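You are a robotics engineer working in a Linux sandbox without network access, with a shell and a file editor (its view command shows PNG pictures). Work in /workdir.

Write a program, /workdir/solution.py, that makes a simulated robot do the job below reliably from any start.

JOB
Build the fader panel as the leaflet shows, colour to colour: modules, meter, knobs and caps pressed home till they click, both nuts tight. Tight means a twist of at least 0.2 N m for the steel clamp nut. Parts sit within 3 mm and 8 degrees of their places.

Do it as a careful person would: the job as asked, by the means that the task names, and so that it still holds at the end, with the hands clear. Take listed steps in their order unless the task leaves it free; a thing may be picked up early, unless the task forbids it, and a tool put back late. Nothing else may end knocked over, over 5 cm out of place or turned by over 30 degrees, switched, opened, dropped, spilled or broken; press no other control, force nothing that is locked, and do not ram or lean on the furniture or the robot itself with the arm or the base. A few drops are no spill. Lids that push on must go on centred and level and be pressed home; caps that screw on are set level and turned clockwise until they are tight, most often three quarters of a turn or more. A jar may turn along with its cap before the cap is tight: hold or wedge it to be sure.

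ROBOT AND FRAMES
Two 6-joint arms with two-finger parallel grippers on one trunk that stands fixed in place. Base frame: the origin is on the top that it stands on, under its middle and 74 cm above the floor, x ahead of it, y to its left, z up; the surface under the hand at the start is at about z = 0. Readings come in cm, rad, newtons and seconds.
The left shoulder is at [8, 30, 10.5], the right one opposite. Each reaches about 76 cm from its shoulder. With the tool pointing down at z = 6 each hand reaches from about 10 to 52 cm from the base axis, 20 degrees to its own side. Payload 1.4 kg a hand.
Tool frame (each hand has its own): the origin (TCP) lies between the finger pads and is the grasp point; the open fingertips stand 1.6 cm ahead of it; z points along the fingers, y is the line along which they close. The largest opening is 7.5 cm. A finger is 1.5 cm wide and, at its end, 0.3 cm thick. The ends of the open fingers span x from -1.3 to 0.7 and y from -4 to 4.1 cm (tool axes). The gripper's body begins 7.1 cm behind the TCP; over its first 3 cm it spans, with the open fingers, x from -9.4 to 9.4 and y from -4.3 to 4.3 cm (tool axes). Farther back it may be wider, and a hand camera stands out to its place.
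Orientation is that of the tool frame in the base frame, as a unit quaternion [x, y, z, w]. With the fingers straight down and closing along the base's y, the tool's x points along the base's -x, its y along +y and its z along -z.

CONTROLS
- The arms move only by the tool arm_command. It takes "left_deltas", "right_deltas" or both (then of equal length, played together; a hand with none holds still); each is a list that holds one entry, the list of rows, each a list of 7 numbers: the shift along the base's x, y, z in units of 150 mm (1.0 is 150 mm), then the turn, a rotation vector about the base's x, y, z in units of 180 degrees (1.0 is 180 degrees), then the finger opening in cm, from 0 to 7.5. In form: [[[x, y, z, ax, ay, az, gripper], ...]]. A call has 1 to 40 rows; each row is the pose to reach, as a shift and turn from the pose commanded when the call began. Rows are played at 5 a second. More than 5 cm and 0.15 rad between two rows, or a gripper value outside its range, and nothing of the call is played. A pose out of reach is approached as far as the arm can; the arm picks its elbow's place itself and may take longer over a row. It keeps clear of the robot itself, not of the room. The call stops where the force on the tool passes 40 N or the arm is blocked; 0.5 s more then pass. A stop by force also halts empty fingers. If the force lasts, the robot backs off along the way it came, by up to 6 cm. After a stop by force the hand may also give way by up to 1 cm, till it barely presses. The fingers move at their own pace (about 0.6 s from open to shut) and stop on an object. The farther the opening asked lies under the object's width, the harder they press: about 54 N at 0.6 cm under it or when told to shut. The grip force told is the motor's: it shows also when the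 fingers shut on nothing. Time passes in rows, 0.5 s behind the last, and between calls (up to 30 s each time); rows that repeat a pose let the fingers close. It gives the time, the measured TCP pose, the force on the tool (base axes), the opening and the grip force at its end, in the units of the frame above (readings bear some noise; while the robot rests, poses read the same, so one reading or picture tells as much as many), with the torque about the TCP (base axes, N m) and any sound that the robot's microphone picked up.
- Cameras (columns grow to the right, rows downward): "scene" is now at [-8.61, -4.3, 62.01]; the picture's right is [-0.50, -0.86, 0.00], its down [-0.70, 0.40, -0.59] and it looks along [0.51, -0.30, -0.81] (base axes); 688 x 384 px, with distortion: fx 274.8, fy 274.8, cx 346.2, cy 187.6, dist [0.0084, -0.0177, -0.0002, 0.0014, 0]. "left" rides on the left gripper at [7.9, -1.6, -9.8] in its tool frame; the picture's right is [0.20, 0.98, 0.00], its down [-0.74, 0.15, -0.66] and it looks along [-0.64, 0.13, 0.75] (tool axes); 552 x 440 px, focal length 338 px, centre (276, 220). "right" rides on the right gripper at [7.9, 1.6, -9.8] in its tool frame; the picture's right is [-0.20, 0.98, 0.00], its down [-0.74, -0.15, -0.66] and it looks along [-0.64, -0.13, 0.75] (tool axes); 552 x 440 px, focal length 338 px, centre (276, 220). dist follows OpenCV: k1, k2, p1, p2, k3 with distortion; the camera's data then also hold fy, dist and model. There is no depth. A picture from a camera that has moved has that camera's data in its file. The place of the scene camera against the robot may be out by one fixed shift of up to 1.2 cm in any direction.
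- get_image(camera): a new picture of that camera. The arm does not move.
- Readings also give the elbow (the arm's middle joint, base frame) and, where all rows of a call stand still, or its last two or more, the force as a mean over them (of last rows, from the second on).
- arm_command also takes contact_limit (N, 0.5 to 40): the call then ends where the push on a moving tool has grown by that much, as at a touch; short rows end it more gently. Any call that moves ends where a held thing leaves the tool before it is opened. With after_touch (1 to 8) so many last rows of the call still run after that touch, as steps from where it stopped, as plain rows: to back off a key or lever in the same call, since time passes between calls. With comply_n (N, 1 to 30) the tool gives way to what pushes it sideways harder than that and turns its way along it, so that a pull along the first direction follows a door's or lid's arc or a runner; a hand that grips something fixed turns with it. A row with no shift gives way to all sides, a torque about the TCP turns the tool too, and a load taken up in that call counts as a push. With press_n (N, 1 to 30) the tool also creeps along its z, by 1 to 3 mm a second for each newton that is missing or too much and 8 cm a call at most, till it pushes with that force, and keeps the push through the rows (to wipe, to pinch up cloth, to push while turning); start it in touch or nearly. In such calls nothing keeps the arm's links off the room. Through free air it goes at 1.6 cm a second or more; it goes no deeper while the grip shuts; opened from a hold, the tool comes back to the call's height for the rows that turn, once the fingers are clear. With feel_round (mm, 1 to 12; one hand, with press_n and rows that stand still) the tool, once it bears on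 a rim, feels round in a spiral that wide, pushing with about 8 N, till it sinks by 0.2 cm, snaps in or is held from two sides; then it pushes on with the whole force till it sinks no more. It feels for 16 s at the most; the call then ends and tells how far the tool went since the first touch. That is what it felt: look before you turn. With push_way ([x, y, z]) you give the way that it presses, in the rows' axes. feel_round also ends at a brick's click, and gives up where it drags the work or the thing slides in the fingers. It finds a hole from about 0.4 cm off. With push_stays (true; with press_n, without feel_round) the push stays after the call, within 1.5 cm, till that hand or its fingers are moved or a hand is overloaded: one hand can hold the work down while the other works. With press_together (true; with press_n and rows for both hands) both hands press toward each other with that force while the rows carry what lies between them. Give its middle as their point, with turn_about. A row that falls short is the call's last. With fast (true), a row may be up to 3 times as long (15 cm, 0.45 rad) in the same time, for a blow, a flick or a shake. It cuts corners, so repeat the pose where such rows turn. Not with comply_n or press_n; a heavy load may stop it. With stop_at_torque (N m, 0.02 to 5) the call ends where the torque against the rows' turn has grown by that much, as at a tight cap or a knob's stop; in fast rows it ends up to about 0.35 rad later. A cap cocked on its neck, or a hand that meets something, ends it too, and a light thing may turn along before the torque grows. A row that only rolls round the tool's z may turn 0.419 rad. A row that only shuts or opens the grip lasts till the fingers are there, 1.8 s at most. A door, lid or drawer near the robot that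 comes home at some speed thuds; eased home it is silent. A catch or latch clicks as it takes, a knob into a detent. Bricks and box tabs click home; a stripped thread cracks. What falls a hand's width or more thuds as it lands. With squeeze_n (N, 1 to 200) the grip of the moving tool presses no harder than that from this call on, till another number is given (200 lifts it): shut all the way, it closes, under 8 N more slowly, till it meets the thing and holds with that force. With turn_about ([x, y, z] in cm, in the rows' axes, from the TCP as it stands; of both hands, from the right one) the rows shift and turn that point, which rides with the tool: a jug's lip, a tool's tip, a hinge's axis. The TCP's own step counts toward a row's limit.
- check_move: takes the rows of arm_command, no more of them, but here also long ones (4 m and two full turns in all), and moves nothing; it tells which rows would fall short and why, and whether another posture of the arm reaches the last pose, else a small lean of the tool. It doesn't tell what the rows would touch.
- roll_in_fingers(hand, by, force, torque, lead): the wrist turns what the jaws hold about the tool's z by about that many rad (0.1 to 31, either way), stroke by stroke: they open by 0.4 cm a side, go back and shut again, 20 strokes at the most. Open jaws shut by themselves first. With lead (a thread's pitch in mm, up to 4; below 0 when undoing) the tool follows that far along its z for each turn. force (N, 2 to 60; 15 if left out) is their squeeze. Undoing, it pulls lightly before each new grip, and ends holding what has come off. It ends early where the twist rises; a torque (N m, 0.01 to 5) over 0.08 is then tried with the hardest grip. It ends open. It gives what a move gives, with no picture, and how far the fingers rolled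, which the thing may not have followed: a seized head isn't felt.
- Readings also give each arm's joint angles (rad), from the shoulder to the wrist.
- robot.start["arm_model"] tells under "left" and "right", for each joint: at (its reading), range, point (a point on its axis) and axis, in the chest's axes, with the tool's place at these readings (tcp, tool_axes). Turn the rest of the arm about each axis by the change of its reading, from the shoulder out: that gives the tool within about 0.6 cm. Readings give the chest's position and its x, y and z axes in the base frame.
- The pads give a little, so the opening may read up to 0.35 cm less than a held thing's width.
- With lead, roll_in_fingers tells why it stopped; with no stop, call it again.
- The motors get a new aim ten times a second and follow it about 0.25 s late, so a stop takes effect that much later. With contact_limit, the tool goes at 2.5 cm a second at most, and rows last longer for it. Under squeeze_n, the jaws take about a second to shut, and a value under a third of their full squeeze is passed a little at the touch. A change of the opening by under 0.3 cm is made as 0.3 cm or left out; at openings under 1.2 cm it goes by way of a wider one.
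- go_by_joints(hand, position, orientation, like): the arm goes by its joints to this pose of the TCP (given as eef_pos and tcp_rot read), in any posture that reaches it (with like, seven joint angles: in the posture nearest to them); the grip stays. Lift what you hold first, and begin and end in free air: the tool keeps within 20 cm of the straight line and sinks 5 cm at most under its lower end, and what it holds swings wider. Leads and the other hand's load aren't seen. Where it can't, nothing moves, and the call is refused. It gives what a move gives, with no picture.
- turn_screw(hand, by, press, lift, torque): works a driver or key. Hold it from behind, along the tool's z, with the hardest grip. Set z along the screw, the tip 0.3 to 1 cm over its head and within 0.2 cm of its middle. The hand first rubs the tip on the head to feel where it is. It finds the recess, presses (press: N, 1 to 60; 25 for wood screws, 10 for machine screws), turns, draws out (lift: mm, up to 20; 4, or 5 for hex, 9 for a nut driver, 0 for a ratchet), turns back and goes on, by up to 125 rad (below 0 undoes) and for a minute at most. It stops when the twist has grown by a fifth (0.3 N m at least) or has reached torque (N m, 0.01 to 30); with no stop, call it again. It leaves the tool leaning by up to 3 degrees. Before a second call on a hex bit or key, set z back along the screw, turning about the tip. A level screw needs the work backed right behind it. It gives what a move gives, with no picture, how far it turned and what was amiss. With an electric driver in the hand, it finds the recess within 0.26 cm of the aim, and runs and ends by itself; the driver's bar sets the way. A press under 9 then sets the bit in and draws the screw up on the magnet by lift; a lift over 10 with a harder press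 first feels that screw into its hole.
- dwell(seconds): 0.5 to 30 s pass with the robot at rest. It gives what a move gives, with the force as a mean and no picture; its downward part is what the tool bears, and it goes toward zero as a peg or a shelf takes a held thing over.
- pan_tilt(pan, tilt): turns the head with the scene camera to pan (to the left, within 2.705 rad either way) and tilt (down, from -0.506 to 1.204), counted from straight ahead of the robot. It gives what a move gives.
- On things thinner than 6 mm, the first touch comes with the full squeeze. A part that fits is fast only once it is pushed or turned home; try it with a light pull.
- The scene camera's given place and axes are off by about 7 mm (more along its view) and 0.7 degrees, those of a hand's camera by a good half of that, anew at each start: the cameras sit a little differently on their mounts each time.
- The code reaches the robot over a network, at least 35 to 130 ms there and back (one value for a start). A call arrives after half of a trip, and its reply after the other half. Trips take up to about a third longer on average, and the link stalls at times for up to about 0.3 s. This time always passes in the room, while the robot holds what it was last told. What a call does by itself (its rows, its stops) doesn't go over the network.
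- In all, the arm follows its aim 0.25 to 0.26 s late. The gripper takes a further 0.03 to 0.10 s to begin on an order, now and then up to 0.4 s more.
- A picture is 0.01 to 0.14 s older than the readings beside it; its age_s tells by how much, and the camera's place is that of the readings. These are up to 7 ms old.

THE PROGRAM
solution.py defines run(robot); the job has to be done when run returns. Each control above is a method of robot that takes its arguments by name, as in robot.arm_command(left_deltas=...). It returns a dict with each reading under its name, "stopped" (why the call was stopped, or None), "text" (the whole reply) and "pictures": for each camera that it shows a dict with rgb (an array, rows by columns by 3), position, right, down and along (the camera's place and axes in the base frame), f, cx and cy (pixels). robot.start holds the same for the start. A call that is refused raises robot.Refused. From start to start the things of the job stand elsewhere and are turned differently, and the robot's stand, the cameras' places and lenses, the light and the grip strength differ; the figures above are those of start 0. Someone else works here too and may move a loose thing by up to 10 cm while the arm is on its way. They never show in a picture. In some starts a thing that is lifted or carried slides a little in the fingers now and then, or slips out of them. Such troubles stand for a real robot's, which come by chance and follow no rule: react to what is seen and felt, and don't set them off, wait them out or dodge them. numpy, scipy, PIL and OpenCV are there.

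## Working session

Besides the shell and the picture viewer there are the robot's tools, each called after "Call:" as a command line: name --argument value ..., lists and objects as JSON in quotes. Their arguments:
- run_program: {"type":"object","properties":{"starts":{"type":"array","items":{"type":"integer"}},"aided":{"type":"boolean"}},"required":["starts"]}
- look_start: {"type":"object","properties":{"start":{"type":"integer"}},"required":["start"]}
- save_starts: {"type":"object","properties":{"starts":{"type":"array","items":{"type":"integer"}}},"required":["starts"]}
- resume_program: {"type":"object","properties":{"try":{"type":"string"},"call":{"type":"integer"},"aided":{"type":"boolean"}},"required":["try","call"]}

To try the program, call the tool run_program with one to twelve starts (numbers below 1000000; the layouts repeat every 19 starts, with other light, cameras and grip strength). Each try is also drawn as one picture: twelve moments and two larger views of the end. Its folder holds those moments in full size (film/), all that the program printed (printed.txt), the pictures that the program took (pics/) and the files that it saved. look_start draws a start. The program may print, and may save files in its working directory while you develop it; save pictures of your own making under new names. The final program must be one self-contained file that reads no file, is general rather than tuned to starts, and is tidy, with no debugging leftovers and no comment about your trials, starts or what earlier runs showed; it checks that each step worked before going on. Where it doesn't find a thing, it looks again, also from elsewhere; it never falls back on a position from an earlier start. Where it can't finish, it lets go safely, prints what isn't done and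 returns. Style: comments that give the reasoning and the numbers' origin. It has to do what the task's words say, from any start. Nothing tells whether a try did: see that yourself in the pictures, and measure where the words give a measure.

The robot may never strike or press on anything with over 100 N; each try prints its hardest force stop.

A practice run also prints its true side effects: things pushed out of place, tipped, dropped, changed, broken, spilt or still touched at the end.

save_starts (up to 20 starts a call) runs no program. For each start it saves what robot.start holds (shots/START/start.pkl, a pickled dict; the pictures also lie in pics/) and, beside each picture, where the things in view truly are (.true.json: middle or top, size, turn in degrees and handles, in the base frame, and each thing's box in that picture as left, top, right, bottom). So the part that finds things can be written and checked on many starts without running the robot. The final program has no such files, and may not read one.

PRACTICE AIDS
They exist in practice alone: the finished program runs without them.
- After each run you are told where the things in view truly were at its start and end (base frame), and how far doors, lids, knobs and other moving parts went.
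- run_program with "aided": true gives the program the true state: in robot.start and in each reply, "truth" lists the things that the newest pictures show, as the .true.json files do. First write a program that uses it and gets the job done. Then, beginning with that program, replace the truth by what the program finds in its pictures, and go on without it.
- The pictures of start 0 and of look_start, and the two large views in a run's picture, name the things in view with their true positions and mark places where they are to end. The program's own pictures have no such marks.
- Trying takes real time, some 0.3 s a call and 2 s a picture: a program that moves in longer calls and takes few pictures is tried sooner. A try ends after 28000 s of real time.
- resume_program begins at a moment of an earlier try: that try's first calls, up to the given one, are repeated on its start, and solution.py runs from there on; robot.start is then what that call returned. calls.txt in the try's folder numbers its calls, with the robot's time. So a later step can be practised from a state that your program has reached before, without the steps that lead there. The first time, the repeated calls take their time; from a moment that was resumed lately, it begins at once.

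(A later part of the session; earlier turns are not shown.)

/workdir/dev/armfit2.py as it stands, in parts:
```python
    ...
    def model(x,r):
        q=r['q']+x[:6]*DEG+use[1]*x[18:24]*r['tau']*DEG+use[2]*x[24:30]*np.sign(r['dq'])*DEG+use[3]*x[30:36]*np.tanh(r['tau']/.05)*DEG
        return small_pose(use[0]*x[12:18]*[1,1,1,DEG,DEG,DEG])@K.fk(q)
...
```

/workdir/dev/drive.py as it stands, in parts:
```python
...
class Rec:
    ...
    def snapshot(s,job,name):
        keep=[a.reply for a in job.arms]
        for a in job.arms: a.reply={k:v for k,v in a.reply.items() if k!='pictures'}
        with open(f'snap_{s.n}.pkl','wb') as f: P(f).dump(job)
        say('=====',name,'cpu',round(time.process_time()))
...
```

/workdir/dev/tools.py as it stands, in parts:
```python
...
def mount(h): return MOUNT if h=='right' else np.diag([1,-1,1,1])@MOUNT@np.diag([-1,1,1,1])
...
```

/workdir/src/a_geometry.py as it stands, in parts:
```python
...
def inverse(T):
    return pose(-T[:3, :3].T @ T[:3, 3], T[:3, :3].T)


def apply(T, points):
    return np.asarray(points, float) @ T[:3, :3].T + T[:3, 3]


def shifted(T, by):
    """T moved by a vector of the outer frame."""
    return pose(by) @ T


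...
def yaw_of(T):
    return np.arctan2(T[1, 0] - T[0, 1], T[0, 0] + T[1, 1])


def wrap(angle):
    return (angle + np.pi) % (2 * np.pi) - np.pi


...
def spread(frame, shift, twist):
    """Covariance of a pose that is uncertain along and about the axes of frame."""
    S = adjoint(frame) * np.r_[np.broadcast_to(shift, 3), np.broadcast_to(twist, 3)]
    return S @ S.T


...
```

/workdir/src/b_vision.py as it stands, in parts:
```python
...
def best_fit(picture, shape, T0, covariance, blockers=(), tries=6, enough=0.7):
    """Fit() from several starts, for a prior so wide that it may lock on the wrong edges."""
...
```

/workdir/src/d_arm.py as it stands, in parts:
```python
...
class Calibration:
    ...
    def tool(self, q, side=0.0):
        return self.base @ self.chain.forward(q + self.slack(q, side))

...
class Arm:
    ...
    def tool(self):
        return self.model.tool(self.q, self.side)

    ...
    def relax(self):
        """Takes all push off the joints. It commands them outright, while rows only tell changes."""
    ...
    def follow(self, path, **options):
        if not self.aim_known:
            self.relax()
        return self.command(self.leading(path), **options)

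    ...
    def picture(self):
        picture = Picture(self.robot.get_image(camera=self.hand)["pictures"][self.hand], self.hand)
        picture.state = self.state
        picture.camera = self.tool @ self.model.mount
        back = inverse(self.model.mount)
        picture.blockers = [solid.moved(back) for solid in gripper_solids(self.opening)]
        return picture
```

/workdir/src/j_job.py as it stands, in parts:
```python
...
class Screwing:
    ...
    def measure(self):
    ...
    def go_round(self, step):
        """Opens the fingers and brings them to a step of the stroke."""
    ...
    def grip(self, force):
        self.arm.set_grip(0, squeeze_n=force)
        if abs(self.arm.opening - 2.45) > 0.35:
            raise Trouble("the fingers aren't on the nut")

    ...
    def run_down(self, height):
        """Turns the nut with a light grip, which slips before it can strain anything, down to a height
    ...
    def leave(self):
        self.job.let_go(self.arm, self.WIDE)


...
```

```bash
cd /workdir && cat > dev/x5.py <<'E'
from j_job import *
def experiment(job):
    for s in job.nuts:
        s.poses=shifted(s.poses,-0.2*EZ); s.seat0=s.seat
    for s in job.nuts[::-1]:
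        s.run_down(0.12); s.leave()
    job.robot.snapshot(job,'wound')
    fine(job)
def fine(job):
    for s,limit in zip(job.nuts+job.nuts[:1],(0.4,0.4,2.0)):
        arm=s.arm; done=False
        for stroke in range(3):
            s.go_round(0); s.measure(); s.grip(200)
            path=s.path(s.poses); y0=arm.tool; k=0.0; step=1.0; last=-9
            while k<len(path)-2 and not done:
                k+=step; i=int(k); q=path[i]+(path[i+1]-path[i])*(k-i) if i+1<len(path) else path[i]
                arm.follow([q],free=False)
                tq=arm.reply[arm.hand+'_wrist_torque']
                ang=-wrap(yaw_of(arm.tool@inverse(y0))+k*2*np.pi/48)+k*2*np.pi/48
                say('step',k,round(k*2*np.pi/48,3),round(ang,3),tq,arm.force,arm.opening,((arm.aim-arm.q)*1000).round(0))
                if k-last>=8 or tq[2]>0.25:
                    last=k; pic=arm.picture(); T=inverse(pic.camera)@s.nut.pose
                    fit=best_fit(pic,s.nut.shape,T,spread(T,0.25,2*DEG),tries=3); H=arm.model.mount@fit.T
                    say('   in hand',round(fit.support,2),apply(H,(0,0,0.75)))
                if tq[2]>0.15: step=0.5
                if tq[2]>limit or arm.opening<2: done=True
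            if done: break
        arm.relax(); say('relaxed',round(yaw_of(arm.tool@inverse(y0)),3),arm.reply[arm.hand+'_wrist_torque'])
        s.leave()
E
echo "025_start6 420 x5" > dev/resume.txt; cat src/f_find.py
```

```text
from e_space import *

# ---------------------------------------------------------------------------
# Finding the parts in pictures.
# ---------------------------------------------------------------------------

# Hue as (log R/G, log B/G) less that of the grey table, measured on the parts.
HUES = {"red": (0.93, -0.05), "yellow": (0.21, -1.09), "green": (-0.61, -0.43), "blue": (-0.39, 0.55)}
BOARD_HUE = np.array([-0.17, 0.22])
# The share of each hue that other things have too: the board's wooden edge and its blue top.
DULL = {"red": 0.15, "yellow": 0.3, "green": 0.1, "blue": 0.4}
BLOCKS = 1.8  # the bar is laid out on two little blocks
LEVELS = (0.0, MAT, BLOCKS, DECK, PANEL)  # on which things come to lie


class Thing:
    """A part and where it is. doubt (about 0 to 1) tells how badly pictures and model agreed."""

    def __init__(self, kind, colour, T, flat=True):
        self.kind, self.colour, self.pose, self.flat = kind, colour, T, flat
        self.level = min(LEVELS, key=lambda z: abs(z - apply(T, kind.corners)[:, 2].min()))
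        self.shape = kind.shapes[colour]
        self.doubt, self.seated = 0.0, False
        self.views = []

    def __str__(self):
        return f"{self.colour} {self.kind.name}" if self.colour else self.kind.name

    @property
    def middle(self):
        return apply(self.pose, self.kind.middle)

    @property
    def solids(self):
        return [solid.moved(self.pose) for solid in self.shape.solids]

    def copy(self):
        other = Thing(self.kind, self.colour, self.pose, self.flat)
        other.level = self.level
        return other

    def rested(self):
        """The pose without the little tilt and lift that a fit leaves."""
        up, T = self.pose[2, :3], self.pose
        if self.flat and (self.kind.small or self.upright):
            exact = np.eye(3)[np.argmax(np.abs(up))] * np.sign(up)
            if self.kind.turns == 24 and abs(up[2]) < 0.7:
                exact = unit(up * (1, 1, 0))
            R = T[:3, :3] @ rotation(np.cross(exact, up))
            T = pose(self.middle - R @ self.kind.middle, R)
        lift = apply(T, self.kind.corners)[:, 2].min() - self.level
        return shifted(T, -lift * EZ) if self.kind.small or abs(lift) < 0.35 else T

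    @property
    def upright(self):
        return self.pose[2, 2] > 0.9

    @property
    def sure(self):
        """Which way a lying cap points shows only when it is seen from two sides."""
        if self.kind not in CAPS or self.upright and self.flat and self.doubt < 0.25:
            return True
        sights = [view.camera[:3, 3] - self.middle for view in self.views]
        sights = [sight for sight in sights if np.linalg.norm(sight) < 28]
        return any(angle_between(a, b) > 0.7 for a in sights for b in sights)


def chroma(rgb):
    logs = np.log(rgb + 4)
    return logs[..., ::2] - logs[..., 1:2]


def tint(picture, colour, window=np.s_[:, :]):
    """For each pixel, from 0 for the background to 1 for the colour of a part."""
    hue = np.array(HUES[colour], np.float32)
    c = (chroma(picture.soft[window]) - picture.cast.astype(np.float32)) / (hue @ hue)
    along, across = c @ hue, np.abs(c @ (hue[::-1] * np.float32((1, -1))))
    return np.clip((np.minimum(along, 3 * (along - 2 * across)) - DULL[colour]) / (0.85 - DULL[colour]), 0, 1)


def blobs(mask, least, most=np.inf):
    """(centre, area, outline) in pixels of the mask's patches, their holes filled."""
    found = []
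    for contour in cv2.findContours(mask.astype(np.uint8), cv2.RETR_CCOMP, cv2.CHAIN_APPROX_SIMPLE)[0]:
        area = -cv2.contourArea(contour, oriented=True)
        if area >= 0 and least <= area + 2 * np.sqrt(area) + 1 <= most:
            hull = cv2.convexHull(contour)
            m = cv2.moments(hull)
            centre = np.array([m["m10"], m["m01"]]) / m["m00"] if m["m00"] else hull[:, 0].mean(axis=0)
            found.append((centre, area + 2 * np.sqrt(area) + 1, hull[:, 0].astype(float)))
    return found


def spots(picture, sign, least, most):
    """Middles of compact patches of least to most cm2, lighter (sign 1) or darker than all round them."""
    grey, found = picture.soft.mean(axis=2), []
    for level in np.geomspace(max(8, grey.min()), grey.max(), 18)[1:-1]:
        for centre, area, hull in blobs(sign * grey > sign * level, 3 + 25 * least, 1000 * most):
            size = area * (np.linalg.norm(picture.on_level(centre, 2) - picture.camera[:3, 3]) / picture.focal[0]) ** 2
            if least < size < most and np.ptp(hull, axis=0).max() < 2.2 * np.sqrt(area):
                found.append(centre)
    # A true spot stands out at more than one level.
    kept = []
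    for centre in found:
        near = [c for c in found if np.abs(c - centre).max() < 3]
        if len(near) > 1 and not any(np.abs(c - centre).max() < 4 for c in kept):
            kept.append(np.mean(near, axis=0))
    return kept


def agreement(picture, shape, poses):
    """A quick, rough measure of how well each of many poses puts the shape on edges."""
    some = np.flatnonzero(shape.face1.any(axis=1))
    some = some[np.unique(np.linspace(0, len(some) - 1, 150).astype(int))]
    T = inverse(picture.camera) @ poses
    R = T[:, :3, :3].transpose(0, 2, 1)
    point = shape.point[some] @ R + T[:, None, :3, 3]
    seen = np.minimum((shape.face1[some] @ R * point).sum(2), (shape.face2[some] @ R * point).sum(2)) < 0
    uv = picture.project(point)
    u, v = np.moveaxis(unit(picture.project(point + 0.01 * shape.along[some] @ R) - uv), 2, 0)
    cos, sin = np.moveaxis(picture.sample(uv, picture.edge_field), 2, 0)
    weight = seen * picture.inside(uv) * shape.weight[some]
    return (weight * (cos * (v * v - u * u) - sin * 2 * u * v - 0.2)).sum(1)


def misfit(picture, thing, T):
    """The area (cm2) in which the picture's colour belies that the thing is at T."""
    centre = apply(T, thing.kind.mark)
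    scale = apply(inverse(picture.camera), centre)[2] / picture.focal[0]
    low = np.maximum(picture.pixel(centre) - 1.9 / scale, 0).astype(int)
    high = np.maximum(picture.pixel(centre) + 1.9 / scale, low + 2).astype(int)
    window = np.s_[low[1]:high[1], low[0]:high[0]]
    seen, light = tint(picture, thing.colour, window), picture.soft[window].max(axis=2)
    if seen.size == 0 or seen.max() < 0.5:
        return 3.0
    eye = apply(inverse(T), picture.camera[:3, 3])[2]
    coats = sorted(thing.shape.paint, key=lambda coat: -abs(coat[0][:, 2].mean() - eye))
    canvas = np.zeros((3 * seen.shape[0], 3 * seen.shape[1]), np.uint8)
    for corners, coat in coats:
        hull = cv2.convexHull(np.rint((picture.pixel(apply(T, corners)) - low) * 48 + 16).astype(np.int32))
        cv2.fillConvexPoly(canvas, hull, 255 * (coat == thing.colour), cv2.LINE_8, 4)
    drawn = cv2.GaussianBlur(cv2.resize(canvas, seen.shape[::-1], interpolation=cv2.INTER_AREA) / 255, (0, 0), 1.1)
    # A face in shadow may lose its colour, and blur spreads the white of a mark.
    lit = np.clip(light / np.percentile(light[seen >= 0.5], 85), 0.3, 1) ** 2
    wrong = np.maximum(seen - drawn - 0.3, 0) + lit * np.maximum(drawn - cv2.dilate(seen, None) - 0.2, 0)
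    return float(wrong.sum() * scale ** 2 / 0.7)


def patches(picture, colour, known=()):
    """Blobs of a colour, less those of the known (corners, colour) pairs."""
    mask = (tint(picture, colour) > 0.5).astype(np.uint8)
    margin = 0.35 * np.array(list(itertools.product((-1, 1), repeat=3)))
    for corners, coat in known:
        local = apply(inverse(picture.camera), (corners[:, None] + margin).reshape(-1, 3))
        if coat == colour and local[:, 2].min() > 2:
            cv2.fillConvexPoly(mask, cv2.convexHull(picture.project(local).astype(np.int32)), 0)
    # The white line across a fader cap must not cut its blob in two.
    size = 2 * int(0.17 * picture.focal[0] / picture.camera[2, 3]) + 5
    mask = cv2.morphologyEx(cv2.morphologyEx(mask, cv2.MORPH_OPEN, np.ones((2, 2))), cv2.MORPH_CLOSE,
                            cv2.getStructuringElement(cv2.MORPH_ELLIPSE, (size, size)))
    return blobs(mask, 15)


def find_console(picture):
    """The console's pose from a picture of the scene camera, or None. Any blob may be one of its colour tabs."""
    picture.cast = np.median(chroma(picture.soft[picture.height // 3::4, ::4]), axis=(0, 1))
    turns, guesses = turned(np.eye(3), 120), []
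    for colour in COLOURS:
        for centre, _, _ in blobs(tint(picture, colour) > 0.4, 12, 400):
            poses = pose(picture.on_level(centre, DECK) - turns @ (-9.4, BAY_Y[colour], DECK), turns)
            score = agreement(picture, CONSOLE, poses)
            guesses.append((score.max(), poses[np.argmax(score)]))
    back, fits = inverse(picture.camera), []
    for _, T in sorted(guesses, key=lambda guess: -guess[0])[:6]:
        fits.append(Fit(picture, CONSOLE, back @ T, spread(back @ T, 0.7, np.array([0.7, 0.7, 2.5]) * DEG)))
    best = max(fits, key=lambda fit: fit.support * (fit.count > 100), default=None)
    if best is None or best.support < 0.4:
        return None
    T = picture.camera @ best.T
    return flat_pose(*picture.on_level(picture.pixel(apply(T, DECK * EZ)), DECK)[:2], 0, yaw_of(T))


class Bench:
    """The table with all that is known to be on it."""

    GRID = np.array([(x, y, 0) for x in np.arange(-33, 24, 2.5) for y in np.arange(-50, 52, 2.5)], float)
    AROUND = np.array([(0, 0, 0), EX, EY, -EX, -EY])
    TUMBLED = Rotation.random(700, random_state=0).as_matrix()

    def __init__(self, console):
        self.console, self.room = console, room_solids(console)
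        self.frame = CONSOLE.moved(console)
        self.things, self.leads, self.casts = [], [], {}
        self.built = CONSOLE  # with the parts that are home, in the console's frame
        self.blocks, self.last_seen = [], {}
        cells = apply(console, self.GRID)
        cells[:, 2] = self.ground(cells) + 1
        self.cells = cells[np.all([s.clearance(cells) > 0.5 for s in self.room[2:] + self.frame.solids], axis=0)]

    def solids(self, but=None):
        return self.frame.solids + self.blocks + [s for t in self.things if t is not but for s in t.solids]

    def seat(self, thing, T):
        """Notes that a thing is home, or with None that it isn't after all."""
        self.things = [t for t in self.things if t is not thing] + [thing] * (T is not None)
        thing.pose, thing.seated, thing.views = T, T is not None, []
        back = inverse(self.console)
        self.built = Shape.joined([CONSOLE] + [t.shape.moved(back @ t.pose) for t in self.things if t.seated])

    def ground(self, points):
        """The height of table or board under points."""
        x, y, _ = np.moveaxis(apply(inverse(self.console), points), -1, 0)
        return MAT * ((x > BOARD[0]) & (x < BOARD[1]) & (y > BOARD[2]) & (y < BOARD[3]))

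    def levels(self, picture, pixel, height):
        """The surfaces on which a thing may lie if this pixel shows a point that far above it."""
        found = [z for z in (0.0, MAT) if z in self.ground(picture.on_level(pixel, z + height) + 0.8 * self.AROUND)]
        for z in (DECK, PANEL):
            x, y, _ = apply(inverse(self.console), picture.on_level(pixel, z + height))
            if abs(x) < 10.5 and abs(y + 3) < 14.5:
                found.append(z)
        return found

    def balance(self, picture):
        """Takes the picture's colour cast from the bare table and board."""
        points = apply(self.console, self.GRID)
        points[:, 2] = self.ground(points)
        points = points[picture.shows(points + 0.3 * EZ, self.room[2:] + self.solids())]
        if len(points) > 12:
            hues = chroma(picture.sample(picture.pixel(points)[None])[0])
            self.casts[picture.name] = np.median(hues - np.outer(points[:, 2] / MAT, BOARD_HUE), axis=0)
        picture.cast = self.casts.get(picture.name, np.zeros(2))

    def screens(self, picture, but=None):
        """The known solids, in the camera's frame."""
        back = inverse(picture.camera)
        return [solid.moved(back) for solid in self.room[1:2] + self.solids(but)]

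    def judge(self, picture, thing, screens, shift=0.3, twist=8 * DEG):
        """Fits a thing to a picture, which sets its pose and doubt; False if too little of it is in view."""
        back, sight = inverse(picture.camera), thing.middle - picture.camera[:3, 3]
        distance, tilt = np.linalg.norm(sight), (0.5 if thing.flat else 12) * DEG
        height = max(0.12 if thing.flat else 0.2, 0.006 * distance)
        covariance = spread(back @ pose(thing.middle), (shift, shift, height), (tilt, tilt, twist))
        fit = Fit(picture, thing.shape, back @ thing.rested(), covariance, screens)
        if fit.count < max(15, 0.35 * len(Edges(picture, thing.shape, fit.T, anywhere=True))):
            return False
        thing.pose, thing.fit = thing.kind.plain(picture.camera @ fit.T), fit
        # Of two that fit alike, the more usual way of lying is to win.
        rarity = 0.2 if not thing.flat else 0 if thing.upright else 0.06 if thing.pose[2, 2] > -0.5 else 0.18
        thing.doubt = 1 - fit.support + 0.01 * fit.strain ** 2 + rarity
        if thing.kind in CAPS:
            thing.doubt += misfit(picture, thing, thing.pose) - 0.4 * (1 - fit.support)
        if distance > 22:
            # From afar, the level that it lies on tells more about its distance than its size does.
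            sunk = thing.pose[2, 3] - thing.rested()[2, 3]
            thing.pose = shifted(thing.pose, -sight * sunk / min(sight[2], -0.3 * distance))
        if thing.kind.small and thing.level <= MAT:
            thing.doubt += min(0.3, 0.5 * self.absurdity(thing))
        return True

    def absurdity(self, thing):
        """By how much (cm), beyond the usual error, a small part is in the board or lacks its support."""
        board = self.room[1]
        if thing.level == MAT:
            beyond = board.clearance(thing.middle * (1, 1, 0))
            return max(0.0, beyond - 0.2) + 0.3 * (not thing.flat)
        gap_ = board.clearance(apply(thing.pose, thing.shape.point)).min()
        return max(0.0, -gap_ - 0.2) + max(0.0, gap_ - 0.4) * (not thing.flat)

    def identify(self, picture, pixel, kinds, colour, screens):
        """Things, the likeliest first, whose mark the pixel may show: upright, lying or leaning."""
        found = []
        for stage, enough in enumerate((0.22, 0.3, 0)):
            for kind in kinds:
                steps = 48 if kind.small else 180
                groups = ([turned(np.eye(3), 1 if kind.turns == 24 else steps)],
                          [turned(R, steps) for R in kind.rests[1:]], [self.TUMBLED] * kind.small)[stage]
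                for turns in groups:
                    for T in self.guesses(picture, pixel, kind, colour, turns, 1 + (stage > 0)):
                        thing = Thing(kind, colour, T, flat=stage < 2)
                        if self.judge(picture, thing, screens, 0.2, (5 if kind.small else 2) * DEG):
                            found.append(thing)
            found.sort(key=lambda t: t.doubt)
            if found and found[0].doubt < enough:
                break
        return found

    def guesses(self, picture, pixel, kind, colour, turns, count):
        """The best few poses with one of these rotations, on each surface that may be meant."""
        heights = -((kind.corners - kind.mark) @ turns[:, 2].T).min(axis=0)
        # A blob's middle is not quite the mark.
        jitter = np.r_[[(0, 0, 0)], 0.3 * turned(np.eye(3), 6)[:, 0]][:7 if len(turns) < 100 else 1]
        for level in [BLOCKS] * (kind is BAR) + self.levels(picture, pixel, heights.mean()):
            origins = picture.on_level(pixel, level + heights) - turns @ kind.mark
            poses = pose(origins + jitter[:, None], turns).reshape(-1, 4, 4)
            score = agreement(picture, kind.shapes[colour], poses)
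            for _ in range(count):
                if score.max() > -np.inf:
                    best = poses[np.argmax(score)]
                    score[poses[:, :3, 2] @ best[:3, 2] > 0.8] = -np.inf
                    yield best

    # -- Keeping track --------------------------------------------------------

    def all_of(self, kind, colour=None):
        return sorted((t for t in self.things if t.kind is kind and t.colour == colour), key=lambda t: t.doubt)

    def forget(self, thing):
        self.things.remove(thing)
        self.last_seen[thing.kind, thing.colour] = thing.middle

    def loose(self):
        return [thing for thing in self.things if not thing.seated]

    def clear_view(self, picture, points, but=None, far=48):
        """Whether points on the table are near and in plain sight."""
        return (np.linalg.norm(points[0] - picture.camera[:3, 3]) < far
                and picture.shows(points, self.room[1:] + self.solids(but)).all())

    def notice(self, picture):
        """Brings what is known up to date with a picture."""
        self.balance(picture)
        self.leads = [lead for lead in self.leads if not self.clear_view(picture, lead[0] + 1.5 * self.AROUND, far=25)]
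        for thing in [t for t in self.things if not t.seated and t.kind not in CAPS]:
            self.check(picture, thing)
        for colour in COLOURS:
            if not self.all_of(MODULE, colour):
                self.seek(picture, [centre for centre, _, _ in patches(picture, colour, self.frame.paint)], MODULE, colour)
        if not self.all_of(METER):
            self.seek(picture, spots(picture, 1, 8, 35), METER)
        enough = self.all_of(BAR) and sum(nut.doubt < 0.25 for nut in self.all_of(NUT)) >= 2
        dots = [] if enough else spots(picture, -1, 0.08, 0.6)
        if not self.all_of(BAR):
            self.seek(picture, dots, BAR)
        for colour in COLOURS:
            self.notice_caps(picture, colour)
        self.seek(picture, dots, NUT)
        # Two things can't be in one place. A cap's colour is better proof than a nut's edges.
        kept = []
        for thing in sorted(self.things, key=lambda t: (t.kind.small, t.kind is NUT, picture not in t.views, t.doubt)):
            if thing.seated or not any(np.linalg.norm(thing.middle - t.middle) < (1.9 if thing.kind is NUT else 1.15)
                                       or min(s.clearance(thing.middle) for s in t.solids) < 0 for t in kept):
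                kept.append(thing)
        self.things = kept

    def check(self, picture, thing):
        """Follows a known thing, or forgets it if the picture shows that it is gone."""
        core = apply(thing.pose, (thing.kind.middle + thing.kind.mark) / 2)
        if np.linalg.norm(core - picture.camera[:3, 3]) > 42 or not picture.inside(picture.pixel(core), -60):
            return
        trial = thing.copy()
        if self.judge(picture, trial, self.screens(picture, thing), 0.35, (8 if thing.kind.small else 1.5) * DEG):
            if trial.doubt < 0.4:
                thing.pose, thing.doubt, thing.fit = trial.pose, trial.doubt, trial.fit
                thing.views = [picture]
            elif (thing.kind.small or trial.doubt > thing.kind.limit + 0.1) and self.clear_view(picture, core[None] + EZ, thing):
                self.forget(thing)

    def seek(self, picture, pixels, kind, colour=None):
        """Adds the things of a kind whose mark is at one of the pixels."""
        for pixel in pixels:
            point = picture.on_level(pixel, kind.mark[2])
            if not self.clear_view(picture, point[None] + 0.3 * EZ):
                continue
            found = self.identify(picture, pixel, [kind], colour, self.screens(picture))
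            if not found or found[0].doubt > kind.limit + 0.1:
                continue
            thing = found[0]
            near = np.linalg.norm(point - picture.camera[:3, 3]) < 25
            if thing.doubt > (kind.limit - 0.07 if near else 0.33):
                self.leads += [(thing.middle, colour or kind)] * (not near)
                continue
            thing.views = [picture]
            self.things.append(thing)
            if kind is not NUT:
                # Its markings may have been taken for small parts before.
                self.things = [t for t in self.things if t.seated or not t.kind.small or not t.views
                               or t.views[0].shows(t.middle[None], thing.solids)[0]]
                return

    def notice_caps(self, picture, colour):
        known = self.frame.paint + [(apply(t.pose, corners), coat) for t in self.things
                                    if t.seated or t.kind is MODULE for corners, coat in t.shape.paint]
        loose = [t for t in self.things if t.kind in CAPS and t.colour == colour and not t.seated]
        for centre, area, outline in patches(picture, colour, known):
            point = picture.on_level(centre, 1.5)
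            scale = apply(inverse(picture.camera), point)[2] / picture.focal[0]
            old = next((t for t in loose if np.linalg.norm(picture.pixel(t.middle) - centre) * scale < 1.3), None)
            if old:
                loose.remove(old)
            if not 0.3 < area * scale ** 2 < 16 or not picture.shows(point[None], self.room[2:], 0.3)[0]:
                continue
            rim = picture.on_level(outline + 3 * unit(outline - centre), 2.5)
            whole = picture.shows(rim, self.room[2:]).all() and scale * picture.focal[0] < 45
            if not (whole and self.weigh(picture, centre, colour, old)) and not old and scale * picture.focal[0] < 60:
                self.leads.append((point, colour))
        for thing in loose:
            if self.clear_view(picture, thing.middle + 0.7 * EZ + 0.8 * self.AROUND, thing, 40):
                self.forget(thing)

    def weigh(self, picture, pixel, colour, old):
        """Decides what cap a blob is, by this picture and the earlier ones of it."""
        screens = self.screens(picture, old)
        found, views = [], [picture]
        if old:
            trial = old.copy()
            if self.judge(picture, trial, screens, 0.35):
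                found = [trial]
                views += old.views[:2] if np.linalg.norm(trial.middle - old.middle) < 0.9 else []
        if not (found and old.sure and found[0].doubt < 0.25):
            found = sorted(found + self.identify(picture, pixel, CAPS, colour, screens), key=lambda t: t.doubt)[:5]
            for thing in found:
                doubts, weights = [thing.doubt], [np.linalg.norm(thing.middle - picture.camera[:3, 3]) ** -2]
                for view in views[1:]:
                    trial = thing.copy()
                    doubts.append(min(0.8, trial.doubt) if self.judge(view, trial, self.screens(view, old)) else 0.5)
                    weights.append(np.linalg.norm(thing.middle - view.camera[:3, 3]) ** -2)
                thing.doubt = np.average(doubts, weights=weights)
        best = min(found, key=lambda t: t.doubt, default=None)
        if best is None or best.doubt > best.kind.limit:
            return False
        if old:
            old.__dict__.update(best.__dict__)
        else:
            self.things.append(best)
        (old or best).views = views
        return True
```

Call:
resume_program --try "025_start6" --call 420

```text
start 6: the program ran to its end; ended at 743 s after 256 calls; force stops 0; side effects: none; picture: runs/027_start6/film.png
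truly, at the start (base frame, cm): module clamp bar middle [46.5, -13.5, 2.3], turned -90.0 degrees; red channel module middle [29.5, -36.5, 3.1], turned -90.0 degrees; red fader cap middle [11.4, 4.1, 0.7], turned -107.0 degrees; red square keycap middle [43.5, 3.5, 1.6], turned -90.0 degrees; yellow channel module middle [29.5, -44.5, 3.1], turned -90.0 degrees; yellow gain knob middle [49.2, 22.3, 1.9], turned -147.0 degrees; yellow fader cap middle [42.5, -39.1, 1.7], turned -45.0 degrees; blue channel module middle [29.5, 11.5, 3.1], turned -90.0 degrees; blue gain knob middle [16.8, -50.7, 0.8], turned 92.0 degrees; blue square keycap middle [30.7, 27.5, 0.6], turned 167.0 degrees; green channel module middle [29.5, 3.5, 3.1], turned -90.0 degrees; green gain knob middle [36.9, 24.5, 0.9], turned 93.0 degrees; green fader cap middle [46.1, -52.5, 1.7], turned 33.0 degrees; green square keycap middle [11.4, 16.3, 0.6], turned 30.0 degrees; needle meter middle [45.7, -30.5, 2.8], turned -90.0 degrees; steel clamp nut middle [37.5, 33.8, 0.7], turned 110.0 degrees
truly, at the end (base frame, cm): module clamp bar middle [38.2, -13.5, 5.2], turned 90.0 degrees; red channel module middle [30.0, -7.2, 4.1], turned -90.0 degrees; red gain knob middle [28.5, -52.5, 1.9], turned -90.0 degrees; red fader cap middle [11.4, 4.1, 0.7], turned -107.0 degrees; red square keycap middle [43.5, 3.5, 1.6], turned -90.0 degrees; yellow channel module middle [30.0, -11.4, 4.1], turned -90.0 degrees; yellow gain knob middle [49.2, 22.3, 1.9], turned -147.0 degrees; yellow fader cap middle [42.5, -39.1, 1.7], turned -45.0 degrees; yellow square keycap middle [38.5, -54.1, 1.6], turned -124.0 degrees; blue channel module middle [30.0, -15.6, 4.1], turned -90.0 degrees; blue gain knob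 middle [16.8, -50.7, 0.8], turned 92.0 degrees; blue fader cap middle [33.2, -51.8, 1.7], turned -118.0 degrees; blue square keycap middle [30.7, 27.5, 0.6], turned 167.0 degrees; green channel module middle [30.0, -19.8, 4.1], turned -90.0 degrees; green gain knob middle [36.9, 24.5, 0.9], turned 93.0 degrees; green fader cap middle [46.1, -52.5, 1.7], turned 33.0 degrees
```

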